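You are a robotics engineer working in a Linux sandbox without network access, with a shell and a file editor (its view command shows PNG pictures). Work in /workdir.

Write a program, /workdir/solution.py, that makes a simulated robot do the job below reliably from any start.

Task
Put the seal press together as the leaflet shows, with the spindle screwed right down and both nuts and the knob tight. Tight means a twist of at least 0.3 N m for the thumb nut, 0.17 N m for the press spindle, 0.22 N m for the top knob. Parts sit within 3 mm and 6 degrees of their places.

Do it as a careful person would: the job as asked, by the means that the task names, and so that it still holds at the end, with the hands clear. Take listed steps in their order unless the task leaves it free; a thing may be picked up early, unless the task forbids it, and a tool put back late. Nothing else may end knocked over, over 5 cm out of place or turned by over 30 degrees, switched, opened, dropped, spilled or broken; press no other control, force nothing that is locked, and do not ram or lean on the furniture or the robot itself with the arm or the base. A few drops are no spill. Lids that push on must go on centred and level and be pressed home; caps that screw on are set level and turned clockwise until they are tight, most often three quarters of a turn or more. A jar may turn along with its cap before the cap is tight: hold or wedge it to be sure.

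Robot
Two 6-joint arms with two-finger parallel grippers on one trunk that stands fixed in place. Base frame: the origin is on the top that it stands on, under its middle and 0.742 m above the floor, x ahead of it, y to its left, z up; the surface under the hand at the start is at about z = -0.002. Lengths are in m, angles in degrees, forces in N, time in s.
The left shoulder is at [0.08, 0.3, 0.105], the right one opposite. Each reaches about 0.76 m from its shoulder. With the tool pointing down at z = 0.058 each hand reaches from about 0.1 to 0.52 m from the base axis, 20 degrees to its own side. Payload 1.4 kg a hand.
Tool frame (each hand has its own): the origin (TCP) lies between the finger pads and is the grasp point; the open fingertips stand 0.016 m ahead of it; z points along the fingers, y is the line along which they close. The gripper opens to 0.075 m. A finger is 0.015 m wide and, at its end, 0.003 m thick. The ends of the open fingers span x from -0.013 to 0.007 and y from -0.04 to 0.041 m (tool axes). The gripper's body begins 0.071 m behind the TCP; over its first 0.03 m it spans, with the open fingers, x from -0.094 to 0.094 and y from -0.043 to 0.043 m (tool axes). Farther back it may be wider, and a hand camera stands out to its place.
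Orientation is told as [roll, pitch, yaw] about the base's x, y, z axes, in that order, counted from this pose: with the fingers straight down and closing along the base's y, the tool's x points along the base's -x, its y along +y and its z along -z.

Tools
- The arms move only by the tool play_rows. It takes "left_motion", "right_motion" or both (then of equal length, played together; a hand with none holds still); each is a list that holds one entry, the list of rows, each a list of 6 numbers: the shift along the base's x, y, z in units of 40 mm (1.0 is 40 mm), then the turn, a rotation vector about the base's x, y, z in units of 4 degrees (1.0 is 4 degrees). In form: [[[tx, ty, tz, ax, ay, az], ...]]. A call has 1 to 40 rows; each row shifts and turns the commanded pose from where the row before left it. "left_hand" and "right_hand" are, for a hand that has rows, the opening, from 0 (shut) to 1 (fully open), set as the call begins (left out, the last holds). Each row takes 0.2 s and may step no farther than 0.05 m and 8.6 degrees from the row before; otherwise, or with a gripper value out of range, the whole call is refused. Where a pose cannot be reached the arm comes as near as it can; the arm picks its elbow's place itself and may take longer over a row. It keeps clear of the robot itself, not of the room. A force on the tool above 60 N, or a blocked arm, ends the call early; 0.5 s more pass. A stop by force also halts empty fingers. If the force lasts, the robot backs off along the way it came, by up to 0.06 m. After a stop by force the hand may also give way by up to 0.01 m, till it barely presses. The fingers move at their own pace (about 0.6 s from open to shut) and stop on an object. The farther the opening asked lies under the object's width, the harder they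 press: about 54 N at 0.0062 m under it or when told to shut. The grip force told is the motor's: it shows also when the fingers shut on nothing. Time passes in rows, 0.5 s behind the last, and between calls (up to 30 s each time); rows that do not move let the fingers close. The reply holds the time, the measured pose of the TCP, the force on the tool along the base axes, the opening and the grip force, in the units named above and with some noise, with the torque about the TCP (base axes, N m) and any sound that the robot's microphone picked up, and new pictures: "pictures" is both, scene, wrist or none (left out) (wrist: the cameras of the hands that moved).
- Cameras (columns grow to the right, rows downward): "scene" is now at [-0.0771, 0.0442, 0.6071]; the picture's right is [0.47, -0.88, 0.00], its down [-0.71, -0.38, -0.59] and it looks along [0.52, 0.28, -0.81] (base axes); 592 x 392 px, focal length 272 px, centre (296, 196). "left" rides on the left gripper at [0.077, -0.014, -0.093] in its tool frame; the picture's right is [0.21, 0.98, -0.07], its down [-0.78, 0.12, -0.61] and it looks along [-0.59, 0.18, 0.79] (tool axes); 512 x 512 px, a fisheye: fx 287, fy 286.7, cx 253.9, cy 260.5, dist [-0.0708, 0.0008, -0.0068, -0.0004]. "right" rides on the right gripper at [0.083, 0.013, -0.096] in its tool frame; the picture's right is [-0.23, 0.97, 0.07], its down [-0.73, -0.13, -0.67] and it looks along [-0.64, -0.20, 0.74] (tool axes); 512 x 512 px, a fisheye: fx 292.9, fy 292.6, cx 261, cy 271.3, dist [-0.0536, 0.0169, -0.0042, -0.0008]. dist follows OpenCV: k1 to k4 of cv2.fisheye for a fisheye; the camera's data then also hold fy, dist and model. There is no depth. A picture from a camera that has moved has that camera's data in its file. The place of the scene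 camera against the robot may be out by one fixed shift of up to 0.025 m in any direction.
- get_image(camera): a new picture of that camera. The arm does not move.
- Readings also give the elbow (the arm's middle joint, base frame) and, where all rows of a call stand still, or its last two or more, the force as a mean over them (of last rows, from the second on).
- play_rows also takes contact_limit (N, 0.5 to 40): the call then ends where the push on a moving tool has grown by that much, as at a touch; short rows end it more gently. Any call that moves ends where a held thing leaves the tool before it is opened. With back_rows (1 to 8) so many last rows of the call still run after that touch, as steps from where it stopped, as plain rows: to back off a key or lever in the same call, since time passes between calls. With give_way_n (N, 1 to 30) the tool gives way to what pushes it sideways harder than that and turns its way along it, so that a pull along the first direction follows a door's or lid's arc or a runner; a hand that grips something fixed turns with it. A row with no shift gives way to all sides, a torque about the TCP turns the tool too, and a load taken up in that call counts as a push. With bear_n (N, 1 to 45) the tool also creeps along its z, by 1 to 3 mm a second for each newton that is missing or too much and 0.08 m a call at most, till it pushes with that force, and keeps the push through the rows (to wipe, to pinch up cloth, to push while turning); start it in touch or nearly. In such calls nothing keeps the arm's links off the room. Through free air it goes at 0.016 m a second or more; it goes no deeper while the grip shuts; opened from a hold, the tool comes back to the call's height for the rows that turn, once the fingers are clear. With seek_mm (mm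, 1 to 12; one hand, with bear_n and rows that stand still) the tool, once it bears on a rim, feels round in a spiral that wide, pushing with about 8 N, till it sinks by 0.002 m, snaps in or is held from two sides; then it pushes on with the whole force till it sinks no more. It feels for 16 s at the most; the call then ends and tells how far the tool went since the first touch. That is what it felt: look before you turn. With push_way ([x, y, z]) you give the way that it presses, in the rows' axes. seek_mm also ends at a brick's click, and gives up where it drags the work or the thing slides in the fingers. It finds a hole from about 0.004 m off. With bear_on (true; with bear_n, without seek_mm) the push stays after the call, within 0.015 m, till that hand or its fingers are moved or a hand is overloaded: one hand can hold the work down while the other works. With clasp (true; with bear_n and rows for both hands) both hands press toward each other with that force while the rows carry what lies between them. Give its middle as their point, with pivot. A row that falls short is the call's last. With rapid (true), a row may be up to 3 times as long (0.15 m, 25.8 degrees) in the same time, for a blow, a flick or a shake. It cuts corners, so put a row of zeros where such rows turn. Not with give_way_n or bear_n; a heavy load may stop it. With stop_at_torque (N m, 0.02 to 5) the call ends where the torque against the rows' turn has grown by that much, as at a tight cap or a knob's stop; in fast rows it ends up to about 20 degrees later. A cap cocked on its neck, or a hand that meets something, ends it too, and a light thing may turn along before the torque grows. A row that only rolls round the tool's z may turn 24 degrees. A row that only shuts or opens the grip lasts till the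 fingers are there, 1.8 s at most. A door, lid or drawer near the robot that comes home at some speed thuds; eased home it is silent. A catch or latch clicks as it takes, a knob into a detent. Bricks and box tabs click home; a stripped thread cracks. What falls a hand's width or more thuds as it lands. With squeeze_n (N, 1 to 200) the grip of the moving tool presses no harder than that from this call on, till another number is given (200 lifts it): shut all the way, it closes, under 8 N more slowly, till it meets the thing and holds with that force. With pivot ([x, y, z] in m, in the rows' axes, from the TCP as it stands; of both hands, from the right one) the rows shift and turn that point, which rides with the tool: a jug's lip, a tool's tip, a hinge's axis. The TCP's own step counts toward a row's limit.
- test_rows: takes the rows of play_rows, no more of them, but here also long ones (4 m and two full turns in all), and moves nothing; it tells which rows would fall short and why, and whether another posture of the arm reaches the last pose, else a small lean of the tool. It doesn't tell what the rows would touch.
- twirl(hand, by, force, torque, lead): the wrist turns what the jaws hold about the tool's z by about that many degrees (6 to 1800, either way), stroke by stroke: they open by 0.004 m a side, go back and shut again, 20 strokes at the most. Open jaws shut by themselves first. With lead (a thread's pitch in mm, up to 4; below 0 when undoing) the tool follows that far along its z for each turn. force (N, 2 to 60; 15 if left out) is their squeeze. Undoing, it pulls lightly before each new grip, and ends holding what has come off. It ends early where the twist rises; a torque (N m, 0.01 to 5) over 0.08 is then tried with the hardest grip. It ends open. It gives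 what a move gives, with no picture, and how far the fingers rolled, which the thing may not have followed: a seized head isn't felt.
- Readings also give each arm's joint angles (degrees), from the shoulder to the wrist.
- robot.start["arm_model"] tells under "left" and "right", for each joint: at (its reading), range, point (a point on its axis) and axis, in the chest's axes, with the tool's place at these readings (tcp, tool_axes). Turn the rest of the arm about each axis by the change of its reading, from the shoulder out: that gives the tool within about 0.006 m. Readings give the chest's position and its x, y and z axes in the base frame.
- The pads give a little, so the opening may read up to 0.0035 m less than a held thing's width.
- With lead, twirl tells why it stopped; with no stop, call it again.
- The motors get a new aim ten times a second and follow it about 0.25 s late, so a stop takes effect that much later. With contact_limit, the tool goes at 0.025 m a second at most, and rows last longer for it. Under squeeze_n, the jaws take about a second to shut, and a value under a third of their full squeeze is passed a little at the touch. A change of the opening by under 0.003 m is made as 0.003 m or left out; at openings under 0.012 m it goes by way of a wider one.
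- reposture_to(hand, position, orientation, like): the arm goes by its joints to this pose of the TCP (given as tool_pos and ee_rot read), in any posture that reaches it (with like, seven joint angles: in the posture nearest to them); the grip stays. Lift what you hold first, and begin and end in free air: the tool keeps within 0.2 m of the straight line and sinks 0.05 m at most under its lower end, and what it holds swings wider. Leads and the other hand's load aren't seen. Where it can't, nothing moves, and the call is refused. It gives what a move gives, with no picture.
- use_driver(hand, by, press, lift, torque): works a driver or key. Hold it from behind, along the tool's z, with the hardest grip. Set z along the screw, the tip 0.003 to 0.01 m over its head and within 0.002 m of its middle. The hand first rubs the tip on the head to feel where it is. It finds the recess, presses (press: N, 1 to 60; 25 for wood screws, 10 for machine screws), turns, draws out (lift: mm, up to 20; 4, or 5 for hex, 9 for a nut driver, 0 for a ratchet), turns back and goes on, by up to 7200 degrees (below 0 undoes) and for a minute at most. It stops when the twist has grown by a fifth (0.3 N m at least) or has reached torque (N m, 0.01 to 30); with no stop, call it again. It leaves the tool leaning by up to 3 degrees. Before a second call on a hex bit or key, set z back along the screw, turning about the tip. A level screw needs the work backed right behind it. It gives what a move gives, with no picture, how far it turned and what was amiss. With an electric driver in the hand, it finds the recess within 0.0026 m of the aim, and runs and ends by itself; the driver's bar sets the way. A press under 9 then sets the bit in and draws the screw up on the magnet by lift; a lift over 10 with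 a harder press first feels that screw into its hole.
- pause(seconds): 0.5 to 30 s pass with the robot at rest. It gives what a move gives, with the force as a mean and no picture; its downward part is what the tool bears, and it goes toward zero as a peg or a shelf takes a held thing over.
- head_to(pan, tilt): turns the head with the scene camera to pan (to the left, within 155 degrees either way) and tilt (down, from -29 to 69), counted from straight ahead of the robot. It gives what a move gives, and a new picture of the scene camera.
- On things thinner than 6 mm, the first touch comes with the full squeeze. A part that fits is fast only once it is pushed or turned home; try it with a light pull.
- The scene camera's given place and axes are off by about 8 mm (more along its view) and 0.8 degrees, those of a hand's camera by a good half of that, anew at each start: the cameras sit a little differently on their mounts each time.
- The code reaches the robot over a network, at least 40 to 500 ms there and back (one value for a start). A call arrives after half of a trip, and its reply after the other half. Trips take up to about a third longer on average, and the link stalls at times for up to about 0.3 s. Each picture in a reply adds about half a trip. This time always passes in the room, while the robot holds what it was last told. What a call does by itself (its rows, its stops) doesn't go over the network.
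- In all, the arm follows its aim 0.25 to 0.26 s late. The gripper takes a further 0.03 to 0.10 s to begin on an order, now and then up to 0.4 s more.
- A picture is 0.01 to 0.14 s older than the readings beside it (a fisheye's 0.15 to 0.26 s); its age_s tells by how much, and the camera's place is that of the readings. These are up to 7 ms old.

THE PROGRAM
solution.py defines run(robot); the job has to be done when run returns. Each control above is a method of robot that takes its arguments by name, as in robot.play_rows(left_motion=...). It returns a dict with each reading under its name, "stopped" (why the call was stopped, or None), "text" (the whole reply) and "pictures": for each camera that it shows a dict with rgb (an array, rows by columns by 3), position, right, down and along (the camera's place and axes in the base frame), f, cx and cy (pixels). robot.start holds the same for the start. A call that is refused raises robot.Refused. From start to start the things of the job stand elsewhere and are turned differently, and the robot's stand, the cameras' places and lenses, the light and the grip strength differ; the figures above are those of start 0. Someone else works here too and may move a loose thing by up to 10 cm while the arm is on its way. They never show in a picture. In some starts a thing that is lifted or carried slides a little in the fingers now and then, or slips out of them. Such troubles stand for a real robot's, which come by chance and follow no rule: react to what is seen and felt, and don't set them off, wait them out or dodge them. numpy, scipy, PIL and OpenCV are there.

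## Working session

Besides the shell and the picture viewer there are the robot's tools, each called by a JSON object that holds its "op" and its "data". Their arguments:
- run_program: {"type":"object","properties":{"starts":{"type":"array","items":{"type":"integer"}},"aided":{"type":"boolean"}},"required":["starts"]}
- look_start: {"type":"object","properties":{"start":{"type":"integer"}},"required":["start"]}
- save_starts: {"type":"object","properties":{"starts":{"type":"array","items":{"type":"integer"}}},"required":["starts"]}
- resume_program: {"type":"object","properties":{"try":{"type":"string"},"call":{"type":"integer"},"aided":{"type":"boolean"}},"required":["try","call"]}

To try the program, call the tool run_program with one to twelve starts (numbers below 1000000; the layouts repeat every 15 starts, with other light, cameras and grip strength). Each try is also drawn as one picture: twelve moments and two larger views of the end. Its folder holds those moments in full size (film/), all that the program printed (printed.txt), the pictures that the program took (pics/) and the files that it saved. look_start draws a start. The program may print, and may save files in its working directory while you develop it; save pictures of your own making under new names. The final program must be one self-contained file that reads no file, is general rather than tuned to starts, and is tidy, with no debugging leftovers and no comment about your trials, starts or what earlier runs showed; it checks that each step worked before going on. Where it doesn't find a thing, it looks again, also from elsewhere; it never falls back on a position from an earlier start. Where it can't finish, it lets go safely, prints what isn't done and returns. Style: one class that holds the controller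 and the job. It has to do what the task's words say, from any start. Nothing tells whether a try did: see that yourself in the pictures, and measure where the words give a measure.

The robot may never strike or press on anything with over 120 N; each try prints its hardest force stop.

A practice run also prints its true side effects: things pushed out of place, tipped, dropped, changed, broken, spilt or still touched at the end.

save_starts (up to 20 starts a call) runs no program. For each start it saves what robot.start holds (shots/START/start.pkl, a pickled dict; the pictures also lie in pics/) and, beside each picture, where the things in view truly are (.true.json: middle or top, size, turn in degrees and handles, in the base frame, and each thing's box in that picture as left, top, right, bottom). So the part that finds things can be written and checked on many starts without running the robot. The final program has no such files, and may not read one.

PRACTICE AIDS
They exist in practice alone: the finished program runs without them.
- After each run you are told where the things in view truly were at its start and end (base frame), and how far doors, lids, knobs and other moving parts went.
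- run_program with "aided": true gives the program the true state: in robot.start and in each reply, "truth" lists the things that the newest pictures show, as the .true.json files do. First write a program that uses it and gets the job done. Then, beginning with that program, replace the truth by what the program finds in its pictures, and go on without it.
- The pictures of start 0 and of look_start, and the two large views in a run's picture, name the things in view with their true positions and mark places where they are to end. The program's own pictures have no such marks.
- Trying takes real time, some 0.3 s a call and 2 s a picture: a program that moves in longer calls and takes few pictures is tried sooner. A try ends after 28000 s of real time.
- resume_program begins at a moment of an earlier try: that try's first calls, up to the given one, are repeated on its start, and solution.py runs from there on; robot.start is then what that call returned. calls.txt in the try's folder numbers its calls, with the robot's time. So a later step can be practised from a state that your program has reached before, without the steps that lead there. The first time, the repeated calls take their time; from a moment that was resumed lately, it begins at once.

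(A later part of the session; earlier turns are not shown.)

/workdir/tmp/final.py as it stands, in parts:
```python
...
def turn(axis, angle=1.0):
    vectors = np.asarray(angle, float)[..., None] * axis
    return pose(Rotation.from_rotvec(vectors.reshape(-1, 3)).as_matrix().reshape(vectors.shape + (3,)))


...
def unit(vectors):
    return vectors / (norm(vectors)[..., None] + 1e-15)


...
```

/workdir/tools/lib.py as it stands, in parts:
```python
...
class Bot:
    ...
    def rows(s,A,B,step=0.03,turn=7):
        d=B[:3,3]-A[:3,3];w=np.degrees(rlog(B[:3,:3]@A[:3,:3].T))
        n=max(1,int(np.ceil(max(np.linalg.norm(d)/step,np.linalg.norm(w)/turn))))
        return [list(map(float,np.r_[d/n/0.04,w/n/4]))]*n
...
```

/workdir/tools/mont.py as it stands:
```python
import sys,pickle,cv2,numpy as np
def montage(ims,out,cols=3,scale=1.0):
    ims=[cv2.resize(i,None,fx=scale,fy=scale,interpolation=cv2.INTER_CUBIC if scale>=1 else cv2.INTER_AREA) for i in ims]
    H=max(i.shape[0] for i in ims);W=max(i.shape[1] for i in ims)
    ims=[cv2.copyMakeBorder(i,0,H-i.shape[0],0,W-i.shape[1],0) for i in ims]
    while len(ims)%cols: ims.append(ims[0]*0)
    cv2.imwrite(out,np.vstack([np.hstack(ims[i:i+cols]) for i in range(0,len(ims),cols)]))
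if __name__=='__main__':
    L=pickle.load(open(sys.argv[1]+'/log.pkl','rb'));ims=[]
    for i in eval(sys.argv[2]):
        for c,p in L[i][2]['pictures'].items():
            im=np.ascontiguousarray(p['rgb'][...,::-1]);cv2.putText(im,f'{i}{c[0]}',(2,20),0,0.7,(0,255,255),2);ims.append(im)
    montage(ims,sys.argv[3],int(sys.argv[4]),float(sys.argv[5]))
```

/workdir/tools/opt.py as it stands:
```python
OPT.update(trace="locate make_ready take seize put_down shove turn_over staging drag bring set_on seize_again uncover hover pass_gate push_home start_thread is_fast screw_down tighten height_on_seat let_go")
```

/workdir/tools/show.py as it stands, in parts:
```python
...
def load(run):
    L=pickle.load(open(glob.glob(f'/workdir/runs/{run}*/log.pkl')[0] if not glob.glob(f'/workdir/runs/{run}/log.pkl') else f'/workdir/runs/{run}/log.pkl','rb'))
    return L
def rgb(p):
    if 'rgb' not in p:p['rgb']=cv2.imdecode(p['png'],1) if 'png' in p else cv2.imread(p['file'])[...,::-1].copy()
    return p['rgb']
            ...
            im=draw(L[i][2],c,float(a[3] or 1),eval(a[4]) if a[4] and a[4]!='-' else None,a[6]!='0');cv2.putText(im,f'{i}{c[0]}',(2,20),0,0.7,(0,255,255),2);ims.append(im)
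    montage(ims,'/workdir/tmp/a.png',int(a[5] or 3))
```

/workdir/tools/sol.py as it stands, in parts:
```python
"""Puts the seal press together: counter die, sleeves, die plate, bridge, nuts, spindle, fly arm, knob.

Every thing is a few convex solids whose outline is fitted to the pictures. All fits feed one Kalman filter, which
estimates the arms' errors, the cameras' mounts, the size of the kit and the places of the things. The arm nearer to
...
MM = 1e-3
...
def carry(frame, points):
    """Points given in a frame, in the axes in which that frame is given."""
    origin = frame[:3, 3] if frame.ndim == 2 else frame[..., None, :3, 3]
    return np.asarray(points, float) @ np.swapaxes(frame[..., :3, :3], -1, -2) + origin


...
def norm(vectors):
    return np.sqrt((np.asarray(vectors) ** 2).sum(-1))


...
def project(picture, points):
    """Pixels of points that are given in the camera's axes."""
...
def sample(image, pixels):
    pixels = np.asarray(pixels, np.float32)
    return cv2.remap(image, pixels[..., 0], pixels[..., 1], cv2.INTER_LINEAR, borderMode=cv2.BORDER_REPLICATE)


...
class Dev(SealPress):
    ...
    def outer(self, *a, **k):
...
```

```bash
cd /workdir/tools && grep -E "(see|FOUND) die|TROUBLE|MARK" ../runs/048_start144/dev.txt | tr -s ' ' | cut -c1-170 | head -40; cat > dd1.py <<'E'
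from sol import *
from show import load,rgb
from mont import montage
ims=[]
for run,ids in (('048_start149',[15,20,26,43,48,54,58,82]),('048_start144',None)):
    L=load(run)
    for i,(n,k,r) in enumerate(L[:260]):
        for f in r.get('fits',[]):
            if f['kind']=='die' and f['camera']!='scene' and f['ok'] and (i in ids if ids else norm(f['frame'][:3,3])<0.2):
                p=r['pictures'][f['camera']];c=f['pixels'].mean(0)
                im=cv2.getRectSubPix(np.ascontiguousarray(rgb(p)[...,::-1]),(110,110),tuple(map(float,c)));im=cv2.resize(im,None,fx=2.2,fy=2.2,interpolation=cv2.INTER_CUBIC)
                t=[t['tilt'] for t in r.get('truth') or [] if t['name']=='counter die']
                cv2.putText(im,f'{run[-3:]}:{i} {t}',(2,16),0,0.55,(0,255,255),2);ims.append(im);break
montage(ims[:30],'/workdir/tmp/a.png',6)
E
python3 dd1.py
```

```text
[3 6s] FOUND die True face 0 sc 0.90 col 0.80 len 75 chi 0 [133. 228. 14.] err [-3.9 11.1 5.8] true [0.137 0.217 0.001] yaw -115.0 tilt 0
[9 32s] see die no sc 0.64 sh 0.26 len 37 d 0.23 chi -1 [-0.1 -1.2 0.9 0.3 0.3 7.2] err [-1. 2. 3.9] true [0.137 0.217 0.001] yaw -115.0 tilt 0
[15 44s] see die no sc 0.95 sh 0.29 len 39 d 0.25 chi -1 [0.4 0.8 -0.3 0. 0.3 -4.5] err [-0.9 1.3 4.] true [0.137 0.217 0.001] yaw -115.0 tilt 0
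[16 54s] see die OK sc 0.90 sh 1.00 len 74 d 0.65 chi 0 [-0.4 -0.7 1.8 -0.2 -0.3 0.7] err [-0.9 1.4 4.1] true [0.137 0.217 0.001] yaw -115.0 tilt 0
[20 74s] see die OK sc 0.97 sh 1.00 len 137 d 0.26 chi 0 [0.6 1. 1.2 -1.2 -0.1 1.] err [-0.6 1.7 3.8] true [0.137 0.217 0.001] yaw -115.0 tilt 0
[20 74s] === MARK die cpu 42 wall 167
[22 82s] see die OK sc 0.94 sh 1.00 len 185 d 0.21 chi 1 [-1.1 0.6 2. -0.8 0.8 1.6] err [-0.8 1.6 3.8] true [0.137 0.217 0.001] yaw -115.0 tilt 0
[25 91s] see die OK sc 0.90 sh 1.00 len 246 d 0.16 chi 2 [-0.8 -1.1 2.3 0.2 -0.2 0.1] err [-0.8 1.5 4.5] true [0.137 0.217 0.001] yaw -115.0 tilt 0
[27 94s] see die OK sc 0.94 sh 1.00 len 253 d 0.16 chi 1 [-0.5 -0.2 1.3 0.4 -0.2 0.2] err [-0.9 1.5 5.] true [0.137 0.217 0.001] yaw -115.0 tilt 0
[33 101s] see die held OK sc 0.99 sh 0.72 len 199 d 0.14 chi 0 [-0.4 0. 0.4 0.2 -0.5 0.2] err [-1.1 1.4 5.9] true [0.138 0.216 0.034] yaw -115.0 tilt 1
[34 105s] !!! TROUBLE the left arm stopped in row 12 (left hand): the held thing left the tool; the commanded pose is now the measured one @ fit>bring>travel>glide
[48 120s] === MARK recovered cpu 46 wall 209
[54 127s] see die OK sc 0.57 sh 1.00 len 201 d 0.19 chi 3 [-1.8 -1.1 -0.8 -1.2 1.3 -0.4] err [-5.2 -0.1 -1.1] true [0.336 0.233 0.028] yaw 177.0 tilt 91
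[56 131s] see die no sc 0.56 sh 1.00 len 194 d 0.20 chi -1 [-0.5 -1.9 0. -1.2 0.4 -0.1] err [-4.1 -0.1 0.7] true [0.336 0.233 0.028] yaw 177.0 tilt 91
[61 143s] see die OK sc 0.53 sh 1.00 len 238 d 0.17 chi 0 [-1.2 -0. -0. -0.1 0.3 -0.] err [-4.8 0.3 -1.2] true [0.336 0.233 0.028] yaw 177.0 tilt 91
[63 145s] see die OK sc 0.51 sh 1.00 len 253 d 0.16 chi 0 [-0.7 -0.3 1. -0. 0.3 -0.3] err [-5.1 0.3 -1.] true [0.336 0.233 0.028] yaw 177.0 tilt 91
[67 150s] !!! TROUBLE the die is not in the fingers @ fit>seize_again>seize>check_grip
[94 184s] === MARK recovered cpu 49 wall 271
[100 190s] FOUND die True face 90 sc 0.96 col 0.78 len 165 chi 0 [384. 414. 16.] err [0.4 1.6 3.8] true [0.387 0.406 0.012] yaw -151.0 tilt 91
[102 198s] FOUND die True face 90 sc 0.89 col 0.71 len 174 chi 0 [391. 402. 16.] err [0.3 1.8 3.9] true [0.387 0.406 0.012] yaw -151.0 tilt 91
[104 208s] FOUND die True face 90 sc 0.99 col 0.77 len 173 chi 1 [384. 414. 16.] err [0.5 2.1 3.9] true [0.387 0.406 0.012] yaw -151.0 tilt 91
[106 215s] FOUND die True face 90 sc 0.96 col 0.78 len 162 chi 0 [384. 414. 16.] err [0.8 1.9 3.7] true [0.387 0.406 0.012] yaw -151.0 tilt 91
[108 221s] see die OK sc 0.96 sh 1.00 len 165 d 0.20 chi 0 [-0.3 0.2 -0. -0.3 -0. -0.2] err [0.9 1.8 3.8] true [0.387 0.406 0.012] yaw -151.0 tilt 91
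[111 228s] see die OK sc 0.88 sh 1.00 len 250 d 0.16 chi 0 [0.8 -0.1 1.6 -0.2 -0.2 0.1] err [0.8 2.3 3.4] true [0.387 0.406 0.012] yaw -151.0 tilt 91
[113 231s] see die OK sc 0.85 sh 1.00 len 259 d 0.15 chi 0 [0.2 -0.3 -0.5 0. -0.3 0.] err [1.1 2.2 3.3] true [0.387 0.406 0.012] yaw -151.0 tilt 91
[119 238s] see die held OK sc 0.98 sh 0.63 len 172 d 0.14 chi 1 [0.4 -0.1 0.3 0.1 -1.1 -0.1] err [-0.1 2.6 4.4] true [0.379 0.422 0.039] yaw -152.0 tilt 92
[130 261s] FOUND die True face 0 sc 0.87 col 0.82 len 186 chi 1 [207. 504. 12.] err [1. 1.9 4.3] true [0.206 0.502 0.001] yaw 21.0 tilt 180
[133 268s] see die OK sc 0.86 sh 1.00 len 243 d 0.16 chi 0 [-0.3 0.5 0.3 0.3 0.1 -0.4] err [0.8 2.2 4.4] true [0.206 0.502 0.001] yaw 21.0 tilt 180
[135 271s] see die OK sc 0.90 sh 1.00 len 251 d 0.16 chi 0 [-0.3 -0.4 0.2 0.1 0.1 -0.3] err [0.7 1.9 4.5] true [0.206 0.502 0.001] yaw 21.0 tilt 180
[141 279s] see die held OK sc 0.94 sh 0.70 len 196 d 0.14 chi 1 [-0.1 0.3 0.6 0.9 0.1 -0.] err [0.6 1.5 5.3] true [0.208 0.505 0.034] yaw 21.0 tilt 179
[143 285s] see die held OK sc 0.93 sh 0.71 len 198 d 0.14 chi 0 [0.1 0.1 0.1 0.3 0. 0.] err [-0.1 2.3 4.1] true [0.333 0.227 0.035] yaw -60.0 tilt 179
[145 288s] see die held OK sc 0.93 sh 0.72 len 201 d 0.14 chi 0 [0.2 0.4 -0.4 0.3 0.1 -0.1] err [-0.5 0. 3.3] true [0.333 0.234 0.026] yaw -59.0 tilt 179
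[147 291s] see die held OK sc 0.89 sh 0.72 len 202 d 0.14 chi 0 [-0. 0. -0.1 -0.2 0.2 -0.1] err [0.1 0.6 3.3] true [0.333 0.231 0.025] yaw -60.0 tilt 179
[171 316s] see die OK sc 0.91 sh 1.00 len 109 d 0.21 chi 2 [0.5 1.6 -3.6 -0.2 -2.9 0.2] err [0.1 1.8 1.9] true [0.332 0.231 0.017] yaw -60.0 tilt 180
[171 316s] === MARK sleeve cpu 74 wall 424
[173 319s] see die OK sc 0.95 sh 1.00 len 95 d 0.23 chi 1 [-0.6 0.2 -0.7 0.9 -0.8 0.] err [-0.4 1.9 2.4] true [0.332 0.231 0.017] yaw -60.0 tilt 180
[222 380s] === MARK sleeve cpu 80 wall 497
[237 409s] see die OK sc 0.90 sh 1.00 len 106 d 0.23 chi 1 [-0.1 0.3 -2. 0.3 -0.1 0.] err [0. 2. 2.3] true [0.332 0.231 0.017] yaw -60.0 tilt 180
[239 412s] see die OK sc 0.92 sh 1.00 len 111 d 0.22 chi 0 [-0. 0.4 -1.5 0.2 0.2 0.1] err [0. 2. 2.2] true [0.332 0.231 0.017] yaw -60.0 tilt 180
[241 415s] see die OK sc 0.93 sh 1.00 len 111 d 0.22 chi 1 [0.2 0.9 -2.4 0.5 0.2 0.1] err [0.1 2. 2.1] true [0.332 0.231 0.017] yaw -60.0 tilt 180
```

View /workdir/tmp/a.png

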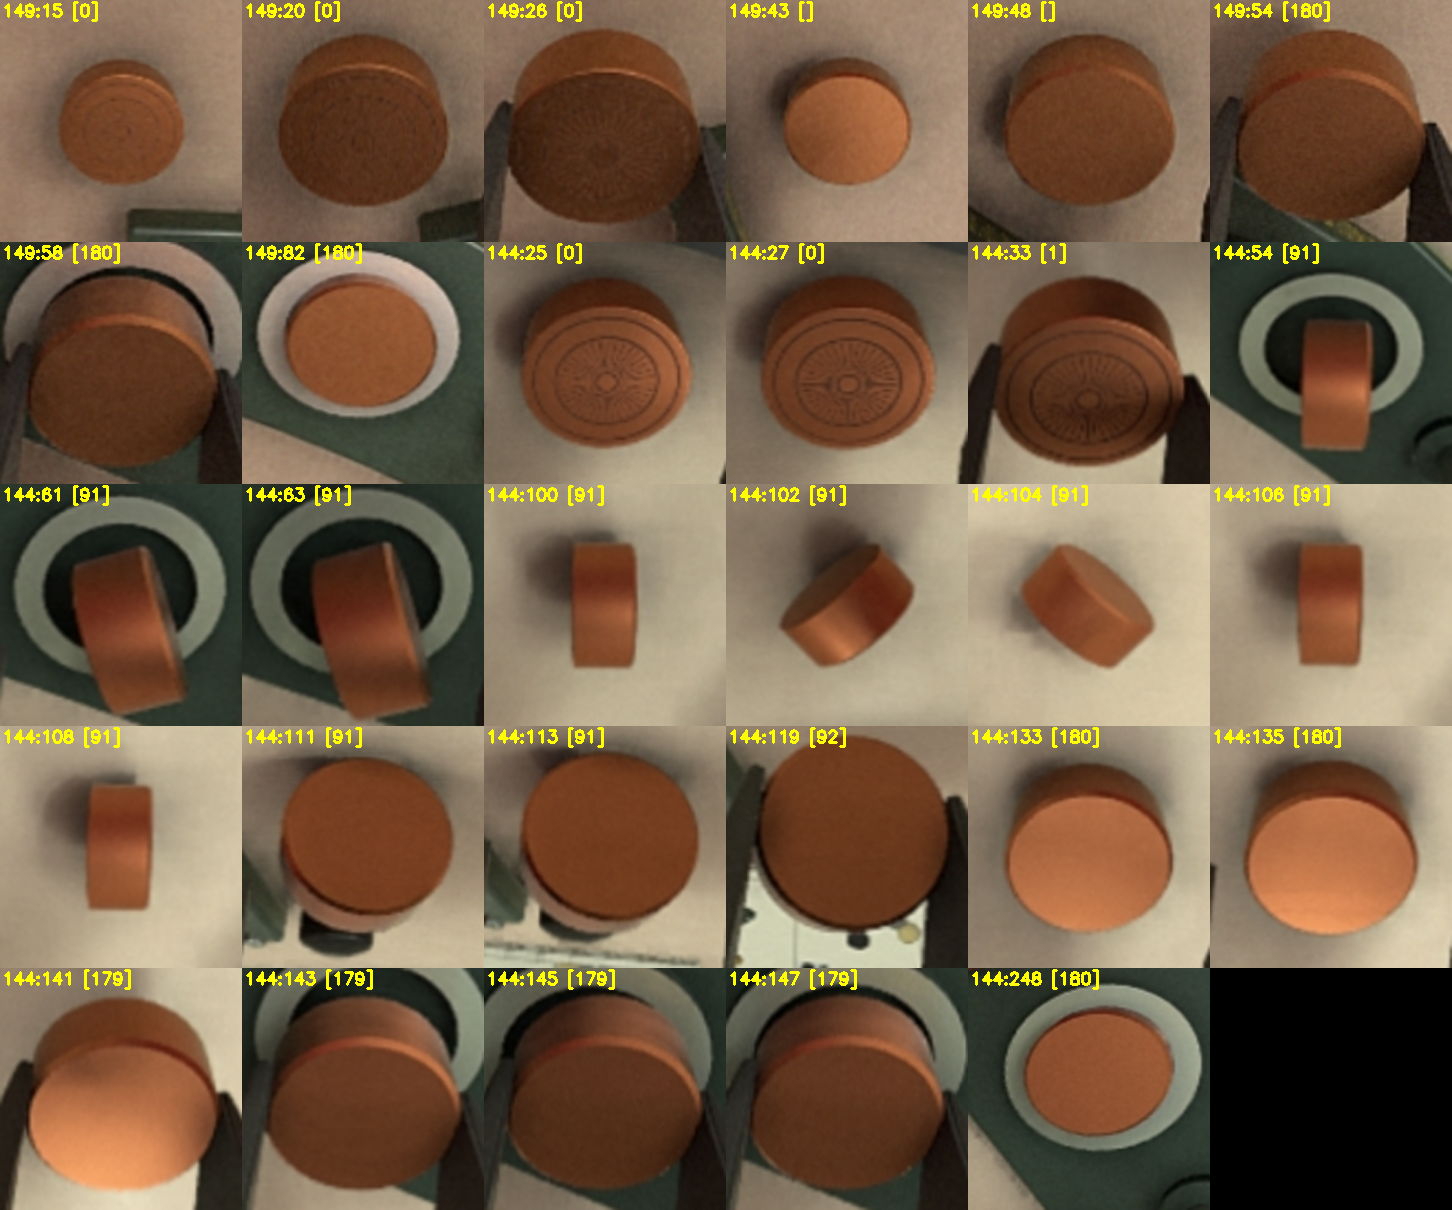

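```bash
cd /workdir/tools && cat > dd2.py <<'E'
from sol import *
out=[]
for d in sorted(glob.glob('../runs/0[234]*')):
    if not os.path.exists(d+'/log.pkl') or not os.path.exists(d+'/my'):continue
    try:L=pickle.load(open(d+'/log.pkl','rb'))
    except Exception as e:print(d,e);continue
    tilt=None;rows=[]
    for i,(n,k,r) in enumerate(L[:400]):
        t=[t['tilt'] for t in r.get('truth') or [] if t['name']=='counter die']
        for f in r.get('fits',[]):
            if f['kind']=='die' and f['camera']!='scene' and f['ok'] and norm(f['frame'][:3,3])<0.26 and 'free' in f:
                p=r['pictures'][f['camera']]
                if 'file' in p and os.path.exists(p['file']):
                    rows.append(dict(run=d.split('/')[-1],i=i,f=f,p=p,tilt=t[0] if t else None))
    out+=rows
pickle.dump(out,open('../tmp/dies.pkl','wb'));print(len(out),len({o['run'] for o in out}))
E
timeout 550 python3 dd2.py; cat > dd3.py <<'E'
from sol import *
from mont import montage
D=pickle.load(open('../tmp/dies.pkl','rb'))
def picture(o):
    p=dict(o['p']);rgb=cv2.imread(p['file'])[...,::-1].copy()
    rgb=cv2.convertScaleAbs(rgb,alpha=130/np.clip(np.percentile(rgb.mean(2),70),80,130))
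    p.update(rgb=rgb,light=cv2.GaussianBlur((rgb/np.float32(160))**2.2,(0,0),0.7),free=cv2.imdecode(o['f']['free'],0),arm=True)
    return p
def flat(o,n=140):
    p=picture(o);g=np.linspace(-21,21,n)*MM;pts=np.stack(np.meshgrid(g,g,[0.018]),-1)[:,:,0]
    im=sample(p['rgb'],project(p,carry(o['f']['frame'],pts)))[...,::-1].astype(float)
    im=np.clip(im*120/im[40:100,40:100].mean(),0,255).astype(np.uint8).copy()
    cv2.putText(im,f"{o['run'].split('start')[1]}:{o['i']}",(0,11),0,0.4,(255,255,0),1);return im
if __name__=='__main__':
    seen=set();ims=[]
    for o in D:
        if o['f']['held'] and o['run'] not in seen:seen.add(o['run']);ims.append(flat(o))
    print(len(ims));montage(ims[-80:],'/workdir/tmp/a.png',10)
E
python3 dd3.py
```

```text
1583 99
95
```

View /workdir/tmp/a.png

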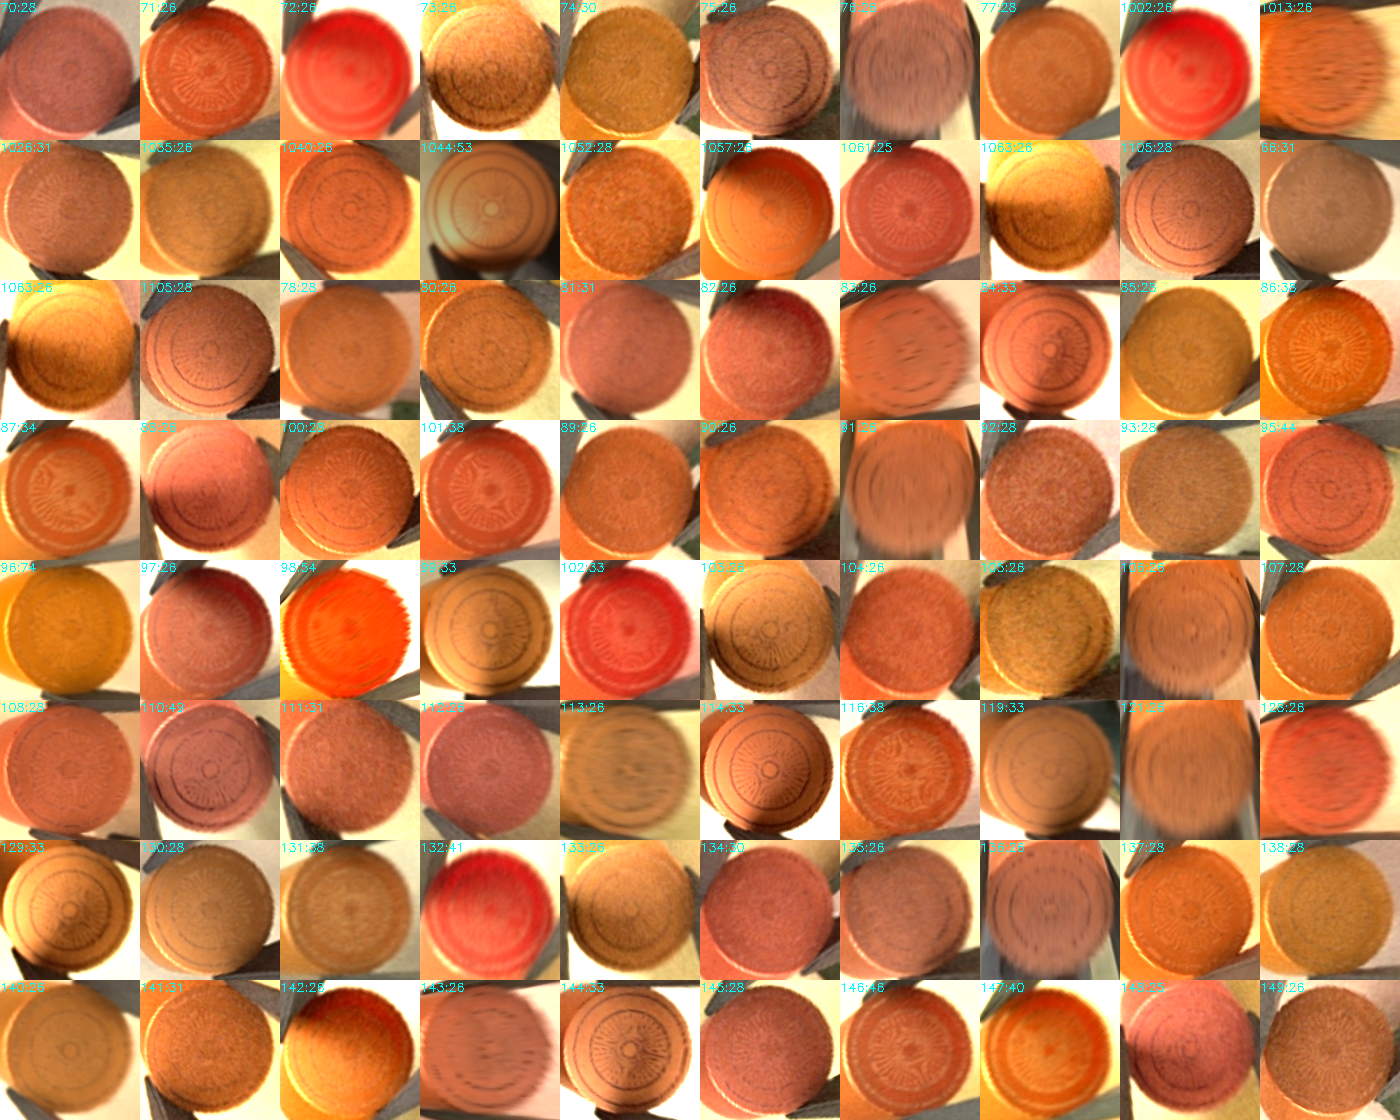

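```bash
cd /workdir/tools && cat > dd4.py <<'E'
from dd3 import *
R=np.arange(0.5,19.6,0.25);A=turn(Z,np.arange(96)*2*np.pi/96)[:,:3,0]
prof=[]
for o in D:
    p=picture(o);F=o['f']['frame'];o['cos']=-(unit(F[:3,3])@F[:3,2]);o['d']=norm(F[:3,3])
    tone=np.log(p['light'].mean(2)+0.01)
    px=project(p,carry(F,R[:,None,None]*MM*A+Z*0.018))
    v=sample(tone,px);o['prof']=v.mean(1);o['bright']=v[:60].mean()
    g=np.linspace(-22,22,177)*MM;pts=np.stack(np.meshgrid(g,g,[0.018]),-1)[:,:,0]
    o['flat']=sample(tone,project(p,carry(F,pts))).astype(np.float16)
    o['covered']=any(k=='plate' and abs(T[0,3])+abs(T[1,3])<0.05 for k,T in o['f']['around'])
pickle.dump([{k:v for k,v in o.items() if k!='p'} for o in D],open('../tmp/dies2.pkl','wb'))
P=np.array([o['prof'] for o in D if o['cos']>0.6 and o['d']<0.17 and not o['covered']]);H=P[:,5:-5]-(P[:,:-10]+P[:,10:])/2
u,s,vt=np.linalg.svd(H[:,:-3],full_matrices=False);print(s[:5]);print(np.c_[R[5:-8],vt[0]*100,H.mean(0)[:-3]*100].round(1).T)
E
python3 dd4.py
```

```text
[7.73 2.26 1.57 1.28 0.89]
[[  1.8   2.    2.2   2.5   2.8   3.    3.2   3.5   3.8   4.    4.2   4.5   4.8   5.    5.2   5.5   5.8   6.    6.2   6.5   6.8   7.    7.2   7.5   7.8   8.    8.2   8.5   8.8   9.    9.2   9.5
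    9.8  10.   10.2  10.5  10.8  11.   11.2  11.5  11.8  12.   12.2  12.5  12.8  13.   13.2  13.5  13.8  14.   14.2  14.5  14.8  15.   15.2  15.5  15.8  16.   16.2  16.5  16.8  17.   17.2  17.5]
 [ -3.7 -15.2 -23.7 -26.  -21.2 -11.4  -0.7   7.1  10.1   8.8   5.2   1.6  -0.6  -1.3  -1.1  -0.7  -0.3  -0.    0.1   0.2   0.2   0.3   0.3   0.4   0.5   0.6   0.7   0.8   0.8   0.8   1.2   2.2
    4.3   7.4  10.7  12.6  10.9   4.5  -5.7 -17.  -25.3 -27.3 -22.  -11.6  -0.1   8.9  13.5  13.6  11.    7.9   5.8   5.4   6.7   9.4  12.4  13.8  11.4   4.2  -6.7 -18.7 -28.2 -31.8 -29.1 -22.1]
 [ -1.7  -4.6  -7.   -7.7  -6.4  -3.6  -0.3   2.6   4.1   4.3   3.5   2.4   1.3   0.5   0.   -0.2  -0.2  -0.2  -0.1  -0.    0.    0.    0.1   0.1   0.1   0.2   0.2   0.3   0.3   0.4   0.5   0.7
    1.3   2.    2.8   3.2   2.8   1.3  -1.1  -3.7  -5.7  -6.3  -5.1  -2.8  -0.3   1.7   2.7   2.7   2.3   1.7   1.4   1.3   1.6   2.1   2.6   2.9   2.3   0.8  -1.5  -4.1  -6.3  -7.4  -7.4  -6.7]]
```

```bash
cd /workdir/tools && cat > dd5.py <<'E'
from sol import *
D=[o for o in pickle.load(open('../tmp/dies2.pkl','rb')) if not o['covered']]
A=turn(Z,np.arange(96)*2*np.pi/96)[:,:2,0]
def stat(o,rings=(12,17),w=1.3):
    r=np.add.outer(rings,(-w,0,w)).ravel()
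    v=sample(o['flat'].astype(np.float32),(r[:,None,None]*A+22)*4).reshape(len(rings),3,-1)
    h=(v[:,0]+v[:,2])/2-v[:,1]
    return h
for o in D:
    o['plain']=(o['run']=='048_start149' and o['i']>30) or (o['run']=='048_start144' and o['i']>108)
    o['skip']=(o['run']=='048_start144' and 40<o['i']<=108) or (o['tilt'] or 0)>45 and not o['plain']
    o['kind']='held' if o['f']['held'] else 'seat' if o['f']['fitted'] else 'table'
    h=stat(o,(2.5,12,17));o['s']=np.median(h,1)*100;o['m']=h.mean(1)*100
D=[o for o in D if not o['skip']]
if __name__=='__main__':
    for o in D:
        if o['plain']:print(o['run'][-3:],o['i'],o['kind'],round(o['cos'],2),round(o['d'],2),round(float(o['bright']),1),o['s'].round(1),o['m'].round(1))
    for kind in ('held','seat','table'):
        for lo,hi in ((0.5,0.75),(0.75,0.85),(0.85,0.93),(0.93,1)):
            S=np.array([o['m'] for o in D if not o['plain'] and o['kind']==kind and lo<o['cos']<=hi and o['d']<0.23])
            if len(S):print(kind,lo,len(S),*[np.percentile(S[:,k],[0,5,25,50,90]).round(1) for k in range(3)])
E
python3 dd5.py
```

```text
144 111 table 0.92 0.16 -1.4 [ 0.7 -0.2 -1.9] [ 0.6 -0.1 -1.9]
144 113 table 0.94 0.15 -1.5 [-0.2 -0.4 -2.1] [-0.5 -0.5 -2.3]
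144 119 held 0.97 0.14 -1.7 [ 0.2 -0.7 -3.4] [ 0.6 -0.6 -3.8]
144 130 table 0.94 0.21 -0.7 [ 0.3  0.  -8.7] [  0.1   0.1 -12.1]
144 133 table 0.88 0.16 -0.5 [-0.7 -0.2 -4.4] [-0.7 -0.1 -8. ]
144 135 table 0.86 0.16 -0.2 [ 0.3 -0.1 -3.8] [ 0.2 -0.3 -7.7]
144 141 held 0.83 0.14 -0.2 [-0.4 -0.2 -4. ] [-0.6 -0.4 -6.3]
144 143 held 0.82 0.14 -1.8 [ 0.4 -0.5  5.5] [ 0.4 -0.6  8.2]
144 145 held 0.82 0.14 -2.2 [-0.3 -0.9  1.2] [-0.3 -0.5  3.4]
144 147 held 0.82 0.14 -2.0 [ 0.5 -0.5  0.7] [ 0.5 -0.4  2.7]
144 171 seat 0.87 0.21 -1.0 [ 0.3 -0.  -1.3] [ 0.2 -0.1 -1.1]
144 173 seat 0.84 0.23 -0.3 [-0.3 -0.1 -4.3] [-0.3 -0.3 -7.3]
144 237 seat 0.98 0.23 -1.0 [ 0.2  0.3 -4.8] [ 0.2  0.3 -5.3]
144 239 seat 0.98 0.22 -0.9 [ 0.3 -0.3 -3.3] [ 0.3 -0.1 -4.6]
144 241 seat 0.98 0.22 -0.7 [-0.4  0.3 -4. ] [-0.6  0.3 -3.9]
144 248 seat 0.97 0.19 -1.0 [ 0.   0.3 -2.1] [ 0.2  0.1 -2.7]
149 41 table 1.0 0.22 -0.2 [ 1.  -0.1 -0.4] [ 1.1 -0.1 -1.5]
149 43 table 0.93 0.21 -0.8 [-0.2 -0.2 -6.5] [-0.7 -0.1 -5.9]
149 46 table 0.89 0.17 -1.5 [ 1.9  0.4 -0.1] [ 2.4  0.3 -0.7]
149 48 table 0.87 0.16 -1.7 [ 2.1  1.  -1.4] [ 2.5  1.1 -0.1]
149 54 held 0.84 0.14 -1.9 [ 1.1 -0.6  2.7] [ 1.2 -0.   3.7]
149 56 held 0.83 0.14 -1.8 [ 0.9 -0.2  3.1] [ 1.3 -0.   5.6]
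149 58 held 0.83 0.14 -2.1 [-0.5  0.7 -0.1] [-0.7  0.2  2. ]
149 60 held 0.83 0.14 -1.9 [-0.5 -1.4  2.7] [-0.6 -0.8  3.8]
149 82 seat 0.95 0.19 -1.0 [-0.6  0.1 -5. ] [-0.1 -0.2 -5.8]
149 146 seat 0.9 0.22 -1.0 [-0.2 -0.6 -2.5] [-0.6 -0.4 -3. ]
149 148 seat 0.9 0.22 -1.0 [ 0.7 -0.1 -4. ] [ 0.4  0.2 -3.8]
149 343 seat 0.92 0.23 -1.9 [ 0.9  0.6 -0.2] [1.2 0.5 0.6]
149 365 seat 0.88 0.19 -2.0 [ 1.3 -0.1  0.2] [ 1.9 -0.3  1.2]
held 0.5 43 [-7.7 -4.4  2.6  7.1 11.5] [-8.3 -7.3  3.1  9.5 14.1] [-3.7 -1.1  8.2 10.3 15.6]
held 0.75 227 [-2.6  1.   5.3  7.3 13.1] [-9.2 -2.3  1.1  3.8 10.9] [-6.5 -2.2  0.8  4.2 13.6]
held 0.85 31 [ 1.8  2.1  5.   8.6 11.4] [-4.2 -2.7  0.6  3.  12.9] [-2.5 -2.1  1.8  3.8 22.2]
held 0.93 15 [-0.1  0.3  7.1 11.2 14.6] [-2.8 -2.3  5.8 12.1 14.9] [-6.6 -5.2  4.5 11.9 16.9]
seat 0.5 123 [0.6 1.8 2.9 4.1 5.9] [2.1 2.4 3.6 4.8 6.9] [0.1 0.7 2.7 4.5 7.3]
seat 0.75 90 [-1.9  2.8  5.2  6.6  8.9] [ 1.5  4.5  6.8  8.2 11.1] [-7.3  3.1  5.8  6.9  9.9]
seat 0.85 164 [ 0.4  2.5  4.4  6.1 10. ] [ 1.6  3.5  5.6  7.2 11.1] [-4.3  3.3  5.2  7.2 11.3]
seat 0.93 302 [-1.2  4.   6.4  8.3 13.5] [ 2.6  6.   7.7 10.1 16.5] [ 3.6  6.   8.4 11.  18.1]
table 0.5 48 [-6.  -2.6  1.1  4.3  6.7] [-6.7 -5.2  0.4  4.6  8.5] [-3.3 -0.7  2.5  6.4 10.2]
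table 0.75 41 [-5.9 -5.  -1.8 -0.8  3.3] [-7.  -6.  -4.6 -2.3  1.9] [-7.  -4.  -2.1  0.2  6.4]
table 0.85 165 [-1.6  0.6  3.7  6.5 14.1] [-2.1 -0.9  3.3  6.7 16.5] [-3.4  1.5  5.3  9.6 21.6]
table 0.93 35 [-0.3  1.5  3.9  5.9 14.1] [ 0.2  2.1  5.1  6.8 21.3] [ 0.7  3.   5.5  7.8 21.6]
```

```bash
cd /workdir/tools && cat > ft.py <<'E'
# final tilts (last truth of each part) in dev runs
import pickle,glob,sys,os,numpy as np
for d in sorted(glob.glob('../runs/'+sys.argv[1])):
    if not os.path.exists(d+'/log.pkl'):continue
    L=pickle.load(open(d+'/log.pkl','rb'));last={}
    for n,k,r in L:
        T=r.get('truth') or []
        for name in {t['name'] for t in T}:
            ts=[t for t in T if t['name']==name]
            if len(ts)>=(2 if name in('spring sleeve','thumb nut') else 1):last[name]=ts
    odd={n:[(t['tilt'],t['centre'][2]) for t in ts] for n,ts in last.items() if n not in('leaflet',) and any(t['tilt']>3 for t in ts)}
    done='put together' in open(d+'/printed.txt').read()
    dy=(last['fly arm'][0]['yaw']-last['press spindle'][0]['yaw']+45)%90-45 if done and 'fly arm' in last and 'press spindle' in last else 0
    if odd or not done or abs(dy)>3:print(d.split('/')[-1],done,odd,dy)
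E
python3 ft.py '04*'; python3 ft.py '03[5-6]*'; ls ../runs/045_start121/pics | head -80 | tr '\n' ' '
```

```text
040_start1105 True {'counter die': [(8, 0.023)]} -6.0
042_start101 True {'spindle block': [(180, 0.018)]} 0.0
043_start103 True {'spindle block': [(180, 0.015)]} -1.0
046_start116 True {'spindle block': [(180, 0.018)]} 1.0
046_start131 True {'spindle block': [(180, 0.018)]} 2.0
046_start133 True {'spindle block': [(180, 0.015)]} 0.0
047_start116 True {'spindle block': [(180, 0.018)]} 0.0
048_start144 True {'counter die': [(180, 0.017)]} -3.0
048_start146 True {'spindle block': [(180, 0.018)]} 0.0
048_start148 True {'spindle block': [(180, 0.015)]} -1.0
048_start149 True {'counter die': [(180, 0.019)]} 1.0
035_start1061 True {'spindle block': [(180, 0.018)]} 0.0
035_start1063 False {'spindle block': [(180, 0.015)]} 0
036_start1063 True {'spindle block': [(180, 0.015)]} 0.0
036_start1105 False {'counter die': [(8, 0.023)]} 0
036_start85 False {} 0
036_start86 True {'spindle block': [(180, 0.018)]} 1.0
036_start88 True {'spindle block': [(180, 0.015)]} 0.0
000_left.json 000_left.png 000_right.json 000_right.png 000_scene.json 000_scene.png 003_scene.json 003_scene.png 006_right.json 006_right.png 009_right.json 009_right.png 011_right.json 011_right.png 014_right.json 014_right.png 017_right.json 017_right.png 020_right.json 020_right.png 024_right.json 024_right.png 026_right.json 026_right.png 030_right.json 030_right.png 034_right.json 034_right.png 038_right.json 038_right.png 042_right.json 042_right.png 046_right.json 046_right.png 050_right.json 050_right.png 054_right.json 054_right.png 1019_right.json 1019_right.png 1034_right.json 1034_right.png 1072_right.json 1072_right.png 1103_right.json 1103_right.png 1106_right.json 1106_right.png 1108_right.json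 1108_right.png 1110_right.json 1110_right.png 1116_right.json 1116_right.png 1118_right.json 1118_right.png 1120_right.json 1120_right.png 1122_right.json 1122_right.png 1139_right.json 1139_right.png 1142_right.json 1142_right.png 1144_right.json 1144_right.png 1195_right.json 1195_right.png 1197_right.json 1197_right.png 1199_right.json 1199_right.png 1201_right.json 1201_right.png 1203_right.json 1203_right.png 1205_right.json 1205_right.png 1208_right.json 1208_right.png 
```

```bash
cd /workdir/tools && grep -E "MARK|TROUBLE" ../runs/036_start1105/dev.txt | cut -c1-110 | head -12; grep -E "see die|sink|push_home|pass_gate|height_on_seat|let_go" ../runs/036_start1105/dev.txt | grep -v "> " | tr -s ' ' | cut -c1-190 | head -40; for r in ../runs/0{2[7-9],3,4}*; do [ -f $r/dev.txt ] && awk '/MARK die/{f=1} /MARK sleeve/{if(f)print l; exit} /< height_on_seat/{l=$5" "$NF}' $r/dev.txt; done | sort -n | tr '\n' ';'
```

```text
[15 37s] === MARK die cpu 16 wall 84
[115 158s] === MARK sleeve cpu 23 wall 218
[160 215s] === MARK sleeve cpu 30 wall 287
[249 312s] === MARK plate cpu 38 wall 395
[379 455s] === MARK bridge cpu 46 wall 561
[415 503s] === MARK nut cpu 52 wall 631
[488 656s] === MARK nut cpu 58 wall 809
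[575 823s] === MARK spindle cpu 65 wall 1011
[667 1019s] === MARK flyarm cpu 73 wall 1257
[719 1094s] === MARK knob cpu 82 wall 1342
[731 1117s] !!! TROUBLE the left arm met something @ fit>make_ready>take>seize>reach_for>close_in>glide
[737 1123s] === MARK recovered cpu 88 wall 1369
[15 37s] < height_on_seat None w 75.0 F [3.3 0.1 0.3] M [-0.03 0.02 0.03] tcp [204.6 373.5 161.2] [0.096 0.003 0.005] yaw -123.0 tilt 0
[20 54s] see die OK sc 0.82 sh 1.00 len 227 d 0.17 chi 2 [-0.8 1.5 2.9 -0.1 0.1 -0.4] err [-4.5 -2.2 2.] true [0.096 0.003 0.005] yaw -123.0 tilt 0
[22 56s] see die OK sc 0.82 sh 1.00 len 238 d 0.16 chi 1 [-0.8 0.1 1.7 -0.1 0.3 -0.1] err [-4.7 -2.2 2.6] true [0.096 0.003 0.005] yaw -123.0 tilt 0
[28 63s] see die held OK sc 0.94 sh 0.67 len 183 d 0.14 chi 4 [-0.3 0.4 2.8 0.9 0.1 0.] err [-4.4 -2.2 4.6] true [0.106 -0.005 0.034] yaw -123.0 tilt 1
[30 69s] see die held OK sc 0.94 sh 0.69 len 186 d 0.14 chi 1 [-0.3 0.4 0.9 0.9 0.4 0.1] err [-2.6 -1.9 0.2] true [0.316 0.214 0.041] yaw -118.0 tilt 2
[32 71s] see die held OK sc 0.93 sh 0.69 len 185 d 0.14 chi 0 [-0.1 -0. 0.4 -0. 0.3 -0.2] err [-0.9 -1.2 1.2] true [0.32 0.209 0.029] yaw -118.0 tilt 0
[34 74s] see die held OK sc 0.84 sh 0.67 len 184 d 0.14 chi 7 [-1.8 0.3 3.3 1. 0.4 0.1] err [-2.5 -2.4 1.] true [0.317 0.211 0.031] yaw -118.0 tilt 2
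[47 88s] see die held OK sc 0.89 sh 0.67 len 183 d 0.14 chi 1 [0.5 0.3 0.4 1.3 0.2 0.] err [-2.4 -1.3 1.5] true [0.318 0.212 0.032] yaw -119.0 tilt 6
[66 108s] < pass_gate [-0.6 0.5 16.1] w 38.6 F [-1.0 1.9 -2.9] M [0.02 -0.05 -0.06] tcp [318.5 206.9 38.7] part [-0.9 -0.1 18.7] tilt [0.3 0.2] yaw -29.9 [0.318 0.211 0.022] yaw -120.0 tilt 
[76 119s] see die held OK sc 0.94 sh 0.69 len 186 d 0.14 chi 1 [-0.1 0.3 -0.4 1.6 0.1 0.1] err [-1.5 -1.7 0.7] true [0.318 0.211 0.028] yaw -120.0 tilt 7
[85 129s] < push_home None w 38.6 F [7.8 -2.3 9.1] M [-0.02 0.17 0.07] tcp [318.2 207.6 39.1] part [-0.8 0.7 18.9] tilt [0.4 -0.1] yaw -29.9 [0.317 0.21 0.024] yaw -121.0 tilt 8
[87 131s] < let_go None w 50.6 F [0.9 0.3 -2.4] M [0.0 0.0 -0.06] tcp [314. 208.4 70.3]
[115 158s] see die OK sc 0.95 sh 1.00 len 103 d 0.21 chi 1 [-0. 0.3 2.9 0.7 0.6 -0.3] err [-0.6 -0.8 -0.2] true [0.317 0.21 0.023] yaw -121.0 tilt 8
[115 158s] < height_on_seat 0.0016 w 74.6 F [-0.4 -0.2 0.4] M [-0.03 0.05 0.0] tcp [314.8 207.3 122.7] [0.317 0.21 0.023] yaw -121.0 tilt 8
[115 158s] < height_on_seat None w 74.6 F [-0.4 -0.2 0.4] M [-0.03 0.05 0.0] tcp [314.8 207.3 122.7] [0.167 0.353 0.013] yaw -7.0 tilt 0
[117 161s] see die OK sc 0.92 sh 1.00 len 69 d 0.30 chi 1 [-0.5 -0.2 -0.8 0.4 0.6 0.1] err [-0.5 -0.9 -0.7] true [0.317 0.21 0.023] yaw -121.0 tilt 8
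[137 192s] < pass_gate [-62.4 0. 22.1] w 24.2 F [3.8 -2.3 1.3] M [-0.02 0.03 0.02] tcp [270.5 165.3 134.4] part [-62.3 0. 105.8] tilt [0.3 -0.3] yaw -165.1 [0.273 0.166 0.117] yaw -135.0 til
[139 195s] see die OK sc 0.87 sh 1.00 len 97 d 0.23 chi 0 [-0.5 0.4 0.7 1.4 1. -0.] err [-0.5 -1.2 -0.7] true [0.317 0.21 0.023] yaw -121.0 tilt 8
[144 199s] < pass_gate [-62.4 0. 22.1] w 24.2 F [1.0 -0.1 0.9] M [-0.06 0.01 0.03] tcp [269.8 165.8 106.9] part [-62.2 0.8 78.6] tilt [-0.4 -0.] yaw -165.1 [0.273 0.167 0.09] yaw -135.0 tilt
[156 210s] < push_home None w 24.2 F [2.2 -1.0 8.7] M [0.03 0.15 0.04] tcp [269.9 166.2 51.8] part [-61.8 0.7 23.8] tilt [-0.5 0.4] yaw -165.3 [0.273 0.167 0.035] yaw -136.0 tilt 1
[158 213s] < let_go None w 36.2 F [0.4 -0.9 -1.6] M [-0.08 -0.01 0.04] tcp [269.6 168. 80.8]
[160 215s] < height_on_seat -0.0001 w 75.0 F [1.5 -2.4 1.7] M [0.01 0.02 -0.02] tcp [272.1 166. 95.] [0.273 0.167 0.035] yaw -136.0 tilt 0
[160 215s] < height_on_seat None w 75.0 F [1.5 -2.4 1.7] M [0.01 0.02 -0.02] tcp [272.1 166. 95.] [0.654 0.269 0.013] yaw 40.0 tilt 0
[213 276s] see die OK sc 0.90 sh 1.00 len 114 d 0.19 chi 1 [-0.9 0.1 1.3 0.7 1.7 -0.3] err [-1.5 -1.3 -0.5] true [0.317 0.21 0.023] yaw -121.0 tilt 8
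[215 278s] see die OK sc 0.86 sh 1.00 len 119 d 0.18 chi 1 [-0.9 0.3 1.1 0.7 1.9 0.] err [-1.6 -1.3 -0.3] true [0.317 0.21 0.023] yaw -121.0 tilt 8
[217 281s] see die OK sc 0.89 sh 1.00 len 120 d 0.18 chi 0 [-0.6 0.3 0.9 0.9 1.6 -0.] err [-1.7 -1.3 -0.2] true [0.317 0.21 0.023] yaw -121.0 tilt 8
[223 286s] < pass_gate [62.4 0. 22.1] w 23.7 F [1.0 -0.2 1.9] M [0.04 0.07 0.08] tcp [355.8 252.7 135.4] part [61. 0.5 105.3] tilt [0.2 -0.3] yaw -60.1 [0.361 0.254 0.117] yaw 25.0 tilt 1
[225 289s] see die OK sc 0.87 sh 1.00 len 137 d 0.16 chi 1 [-0.8 0.3 0.7 1.2 2.3 -0.2] err [-1.8 -1.4 -0.] true [0.317 0.21 0.023] yaw -121.0 tilt 8
[227 291s] see die OK sc 0.86 sh 1.00 len 136 d 0.16 chi 1 [-0.8 0.4 1. 1.1 2.3 0.1] err [-1.9 -1.3 0.] true [0.317 0.21 0.023] yaw -121.0 tilt 8
[232 296s] < pass_gate [62.4 0. 22.1] w 23.7 F [-0.5 -0.2 0.9] M [0.0 0.05 0.08] tcp [355.7 252.2 108.2] part [60.8 0.2 78.1] tilt [0. -0.3] yaw -60.2 [0.361 0.254 0.09] yaw 25.0 tilt 1
[245 308s] < push_home None w 23.7 F [-2.3 1.4 9.9] M [-0.04 0.1 0.01] tcp [355.1 252.2 53.2] part [60.4 0.8 23.4] tilt [-0. -0.7] yaw -60.8 [0.361 0.254 0.035] yaw 24.0 tilt 1
[247 310s] < let_go None w 35.7 F [0.2 0.4 -2.0] M [0.0 -0.1 0.03] tcp [357.3 250.6 83.9]
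[249 312s] < height_on_seat 0.0005 w 74.7 F [-4.0 0.4 -2.3] M [-0.02 -0.03 -0.04] tcp [357.7 252.5 93.6] [0.361 0.254 0.035] yaw 25.0 tilt 0
[249 312s] < height_on_seat None w 74.7 F [-4.0 0.4 -2.3] M [-0.02 -0.03 -0.04] tcp [357.7 252.5 93.6] [0.517 0.397 0.013] yaw 158.0 tilt 0
[327 398s] < pass_gate [0. 0. 42.2] w 41.6 F [2.9 -0.4 -0.7] M [-0.05 0.05 -0.02] tcp [315.5 208.3 127.3] part [-0.4 -0.2 91.4] tilt [0.1 -0.1] yaw 180.0 [0.316 0.209 0.105] yaw -135.0 tilt 
[367 442s] < pass_gate [0.1 -1.2 42.2] w 41.6 F [1.5 0.1 -1.6] M [0.03 0.06 -0.01] tcp [315.9 209.3 99.7] part [0.7 -0. 63.9] tilt [-0.3 0.2] yaw -179.9 [0.317 0.21 0.077] yaw -135.0 tilt 1
[375 449s] < push_home None w 41.6 F [1.7 -0.2 8.0] M [0.16 0.1 -0.09] tcp [315.7 209.2 76.5] part [0.6 0.1 40.9] tilt [-0.2 0.1] yaw -179.8 [0.317 0.21 0.055] yaw -135.0 tilt 1
[377 452s] < let_go None w 53.6 F [-0.1 0.2 -1.9] M [0.01 -0.03 -0.02] tcp [316.1 209.1 108.1]
[379 455s] < height_on_seat -0.0013 w 74.6 F [-0.5 1.5 -2.0] M [0.03 0.0 0.02] tcp [315.2 208.5 148.5] [0.317 0.21 0.055] yaw -135.0 tilt 0
[379 455s] < height_on_seat None w 74.6 F [-0.5 1.5 -2.0] M [0.03 0.0 0.02] tcp [315.2 208.5 148.5] [0.4 0.494 0.007] yaw -173.0 tilt 0
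-0.0013 180;-0.0004 0;-0.0003 0;-0.0002 0;-0.0002 0;-0.0002 0;-0.0002 0;-0.0002 180;-0.0001 0;-0.0001 0;-0.0001 0;-0.0001 0;-0.0001 0;-0.0000 0;-0.0000 0;0.0000 0;0.0000 0;0.0001 0;0.0001 0;0.0001 0;0.0001 0;0.0001 0;0.0001 0;0.0001 0;0.0001 0;0.0001 0;0.0001 0;0.0002 0;0.0002 0;0.0002 0;0.0002 0;0.0002 0;0.0002 0;0.0002 0;0.0003 0;0.0003 0;0.0003 0;0.0003 0;0.0003 0;0.0003 0;0.0003 0;0.0004 0;0.0004 0;0.0004 0;0.0004 0;0.0004 0;0.0004 0;0.0004 0;0.0004 0;0.0005 0;0.0005 0;0.0005 0;0.0005 0;0.0005 0;0.0005 0;0.0005 0;0.0005 0;0.0005 0;0.0005 0;0.0005 0;0.0006 0;0.0006 0;0.0006 0;0.0006 0;0.0006 0;0.0006 0;0.0006 0;0.0006 0;0.0006 0;0.0006 0;0.0006 0;0.0006 0;0.0007 0;0.0007 0;0.0007 0;0.0007 0;0.0007 0;0.0008 0;0.0008 0;0.0008 0;0.0008 0;0.0008 0;0.0009 0;0.0009 0;0.0009 0;0.0009 0;0.0009 0;0.0009 0;0.0010 0;0.0010 0;0.0010 0;0.0010 0;0.0011 0;0.0013 0;0.0016 8;
```

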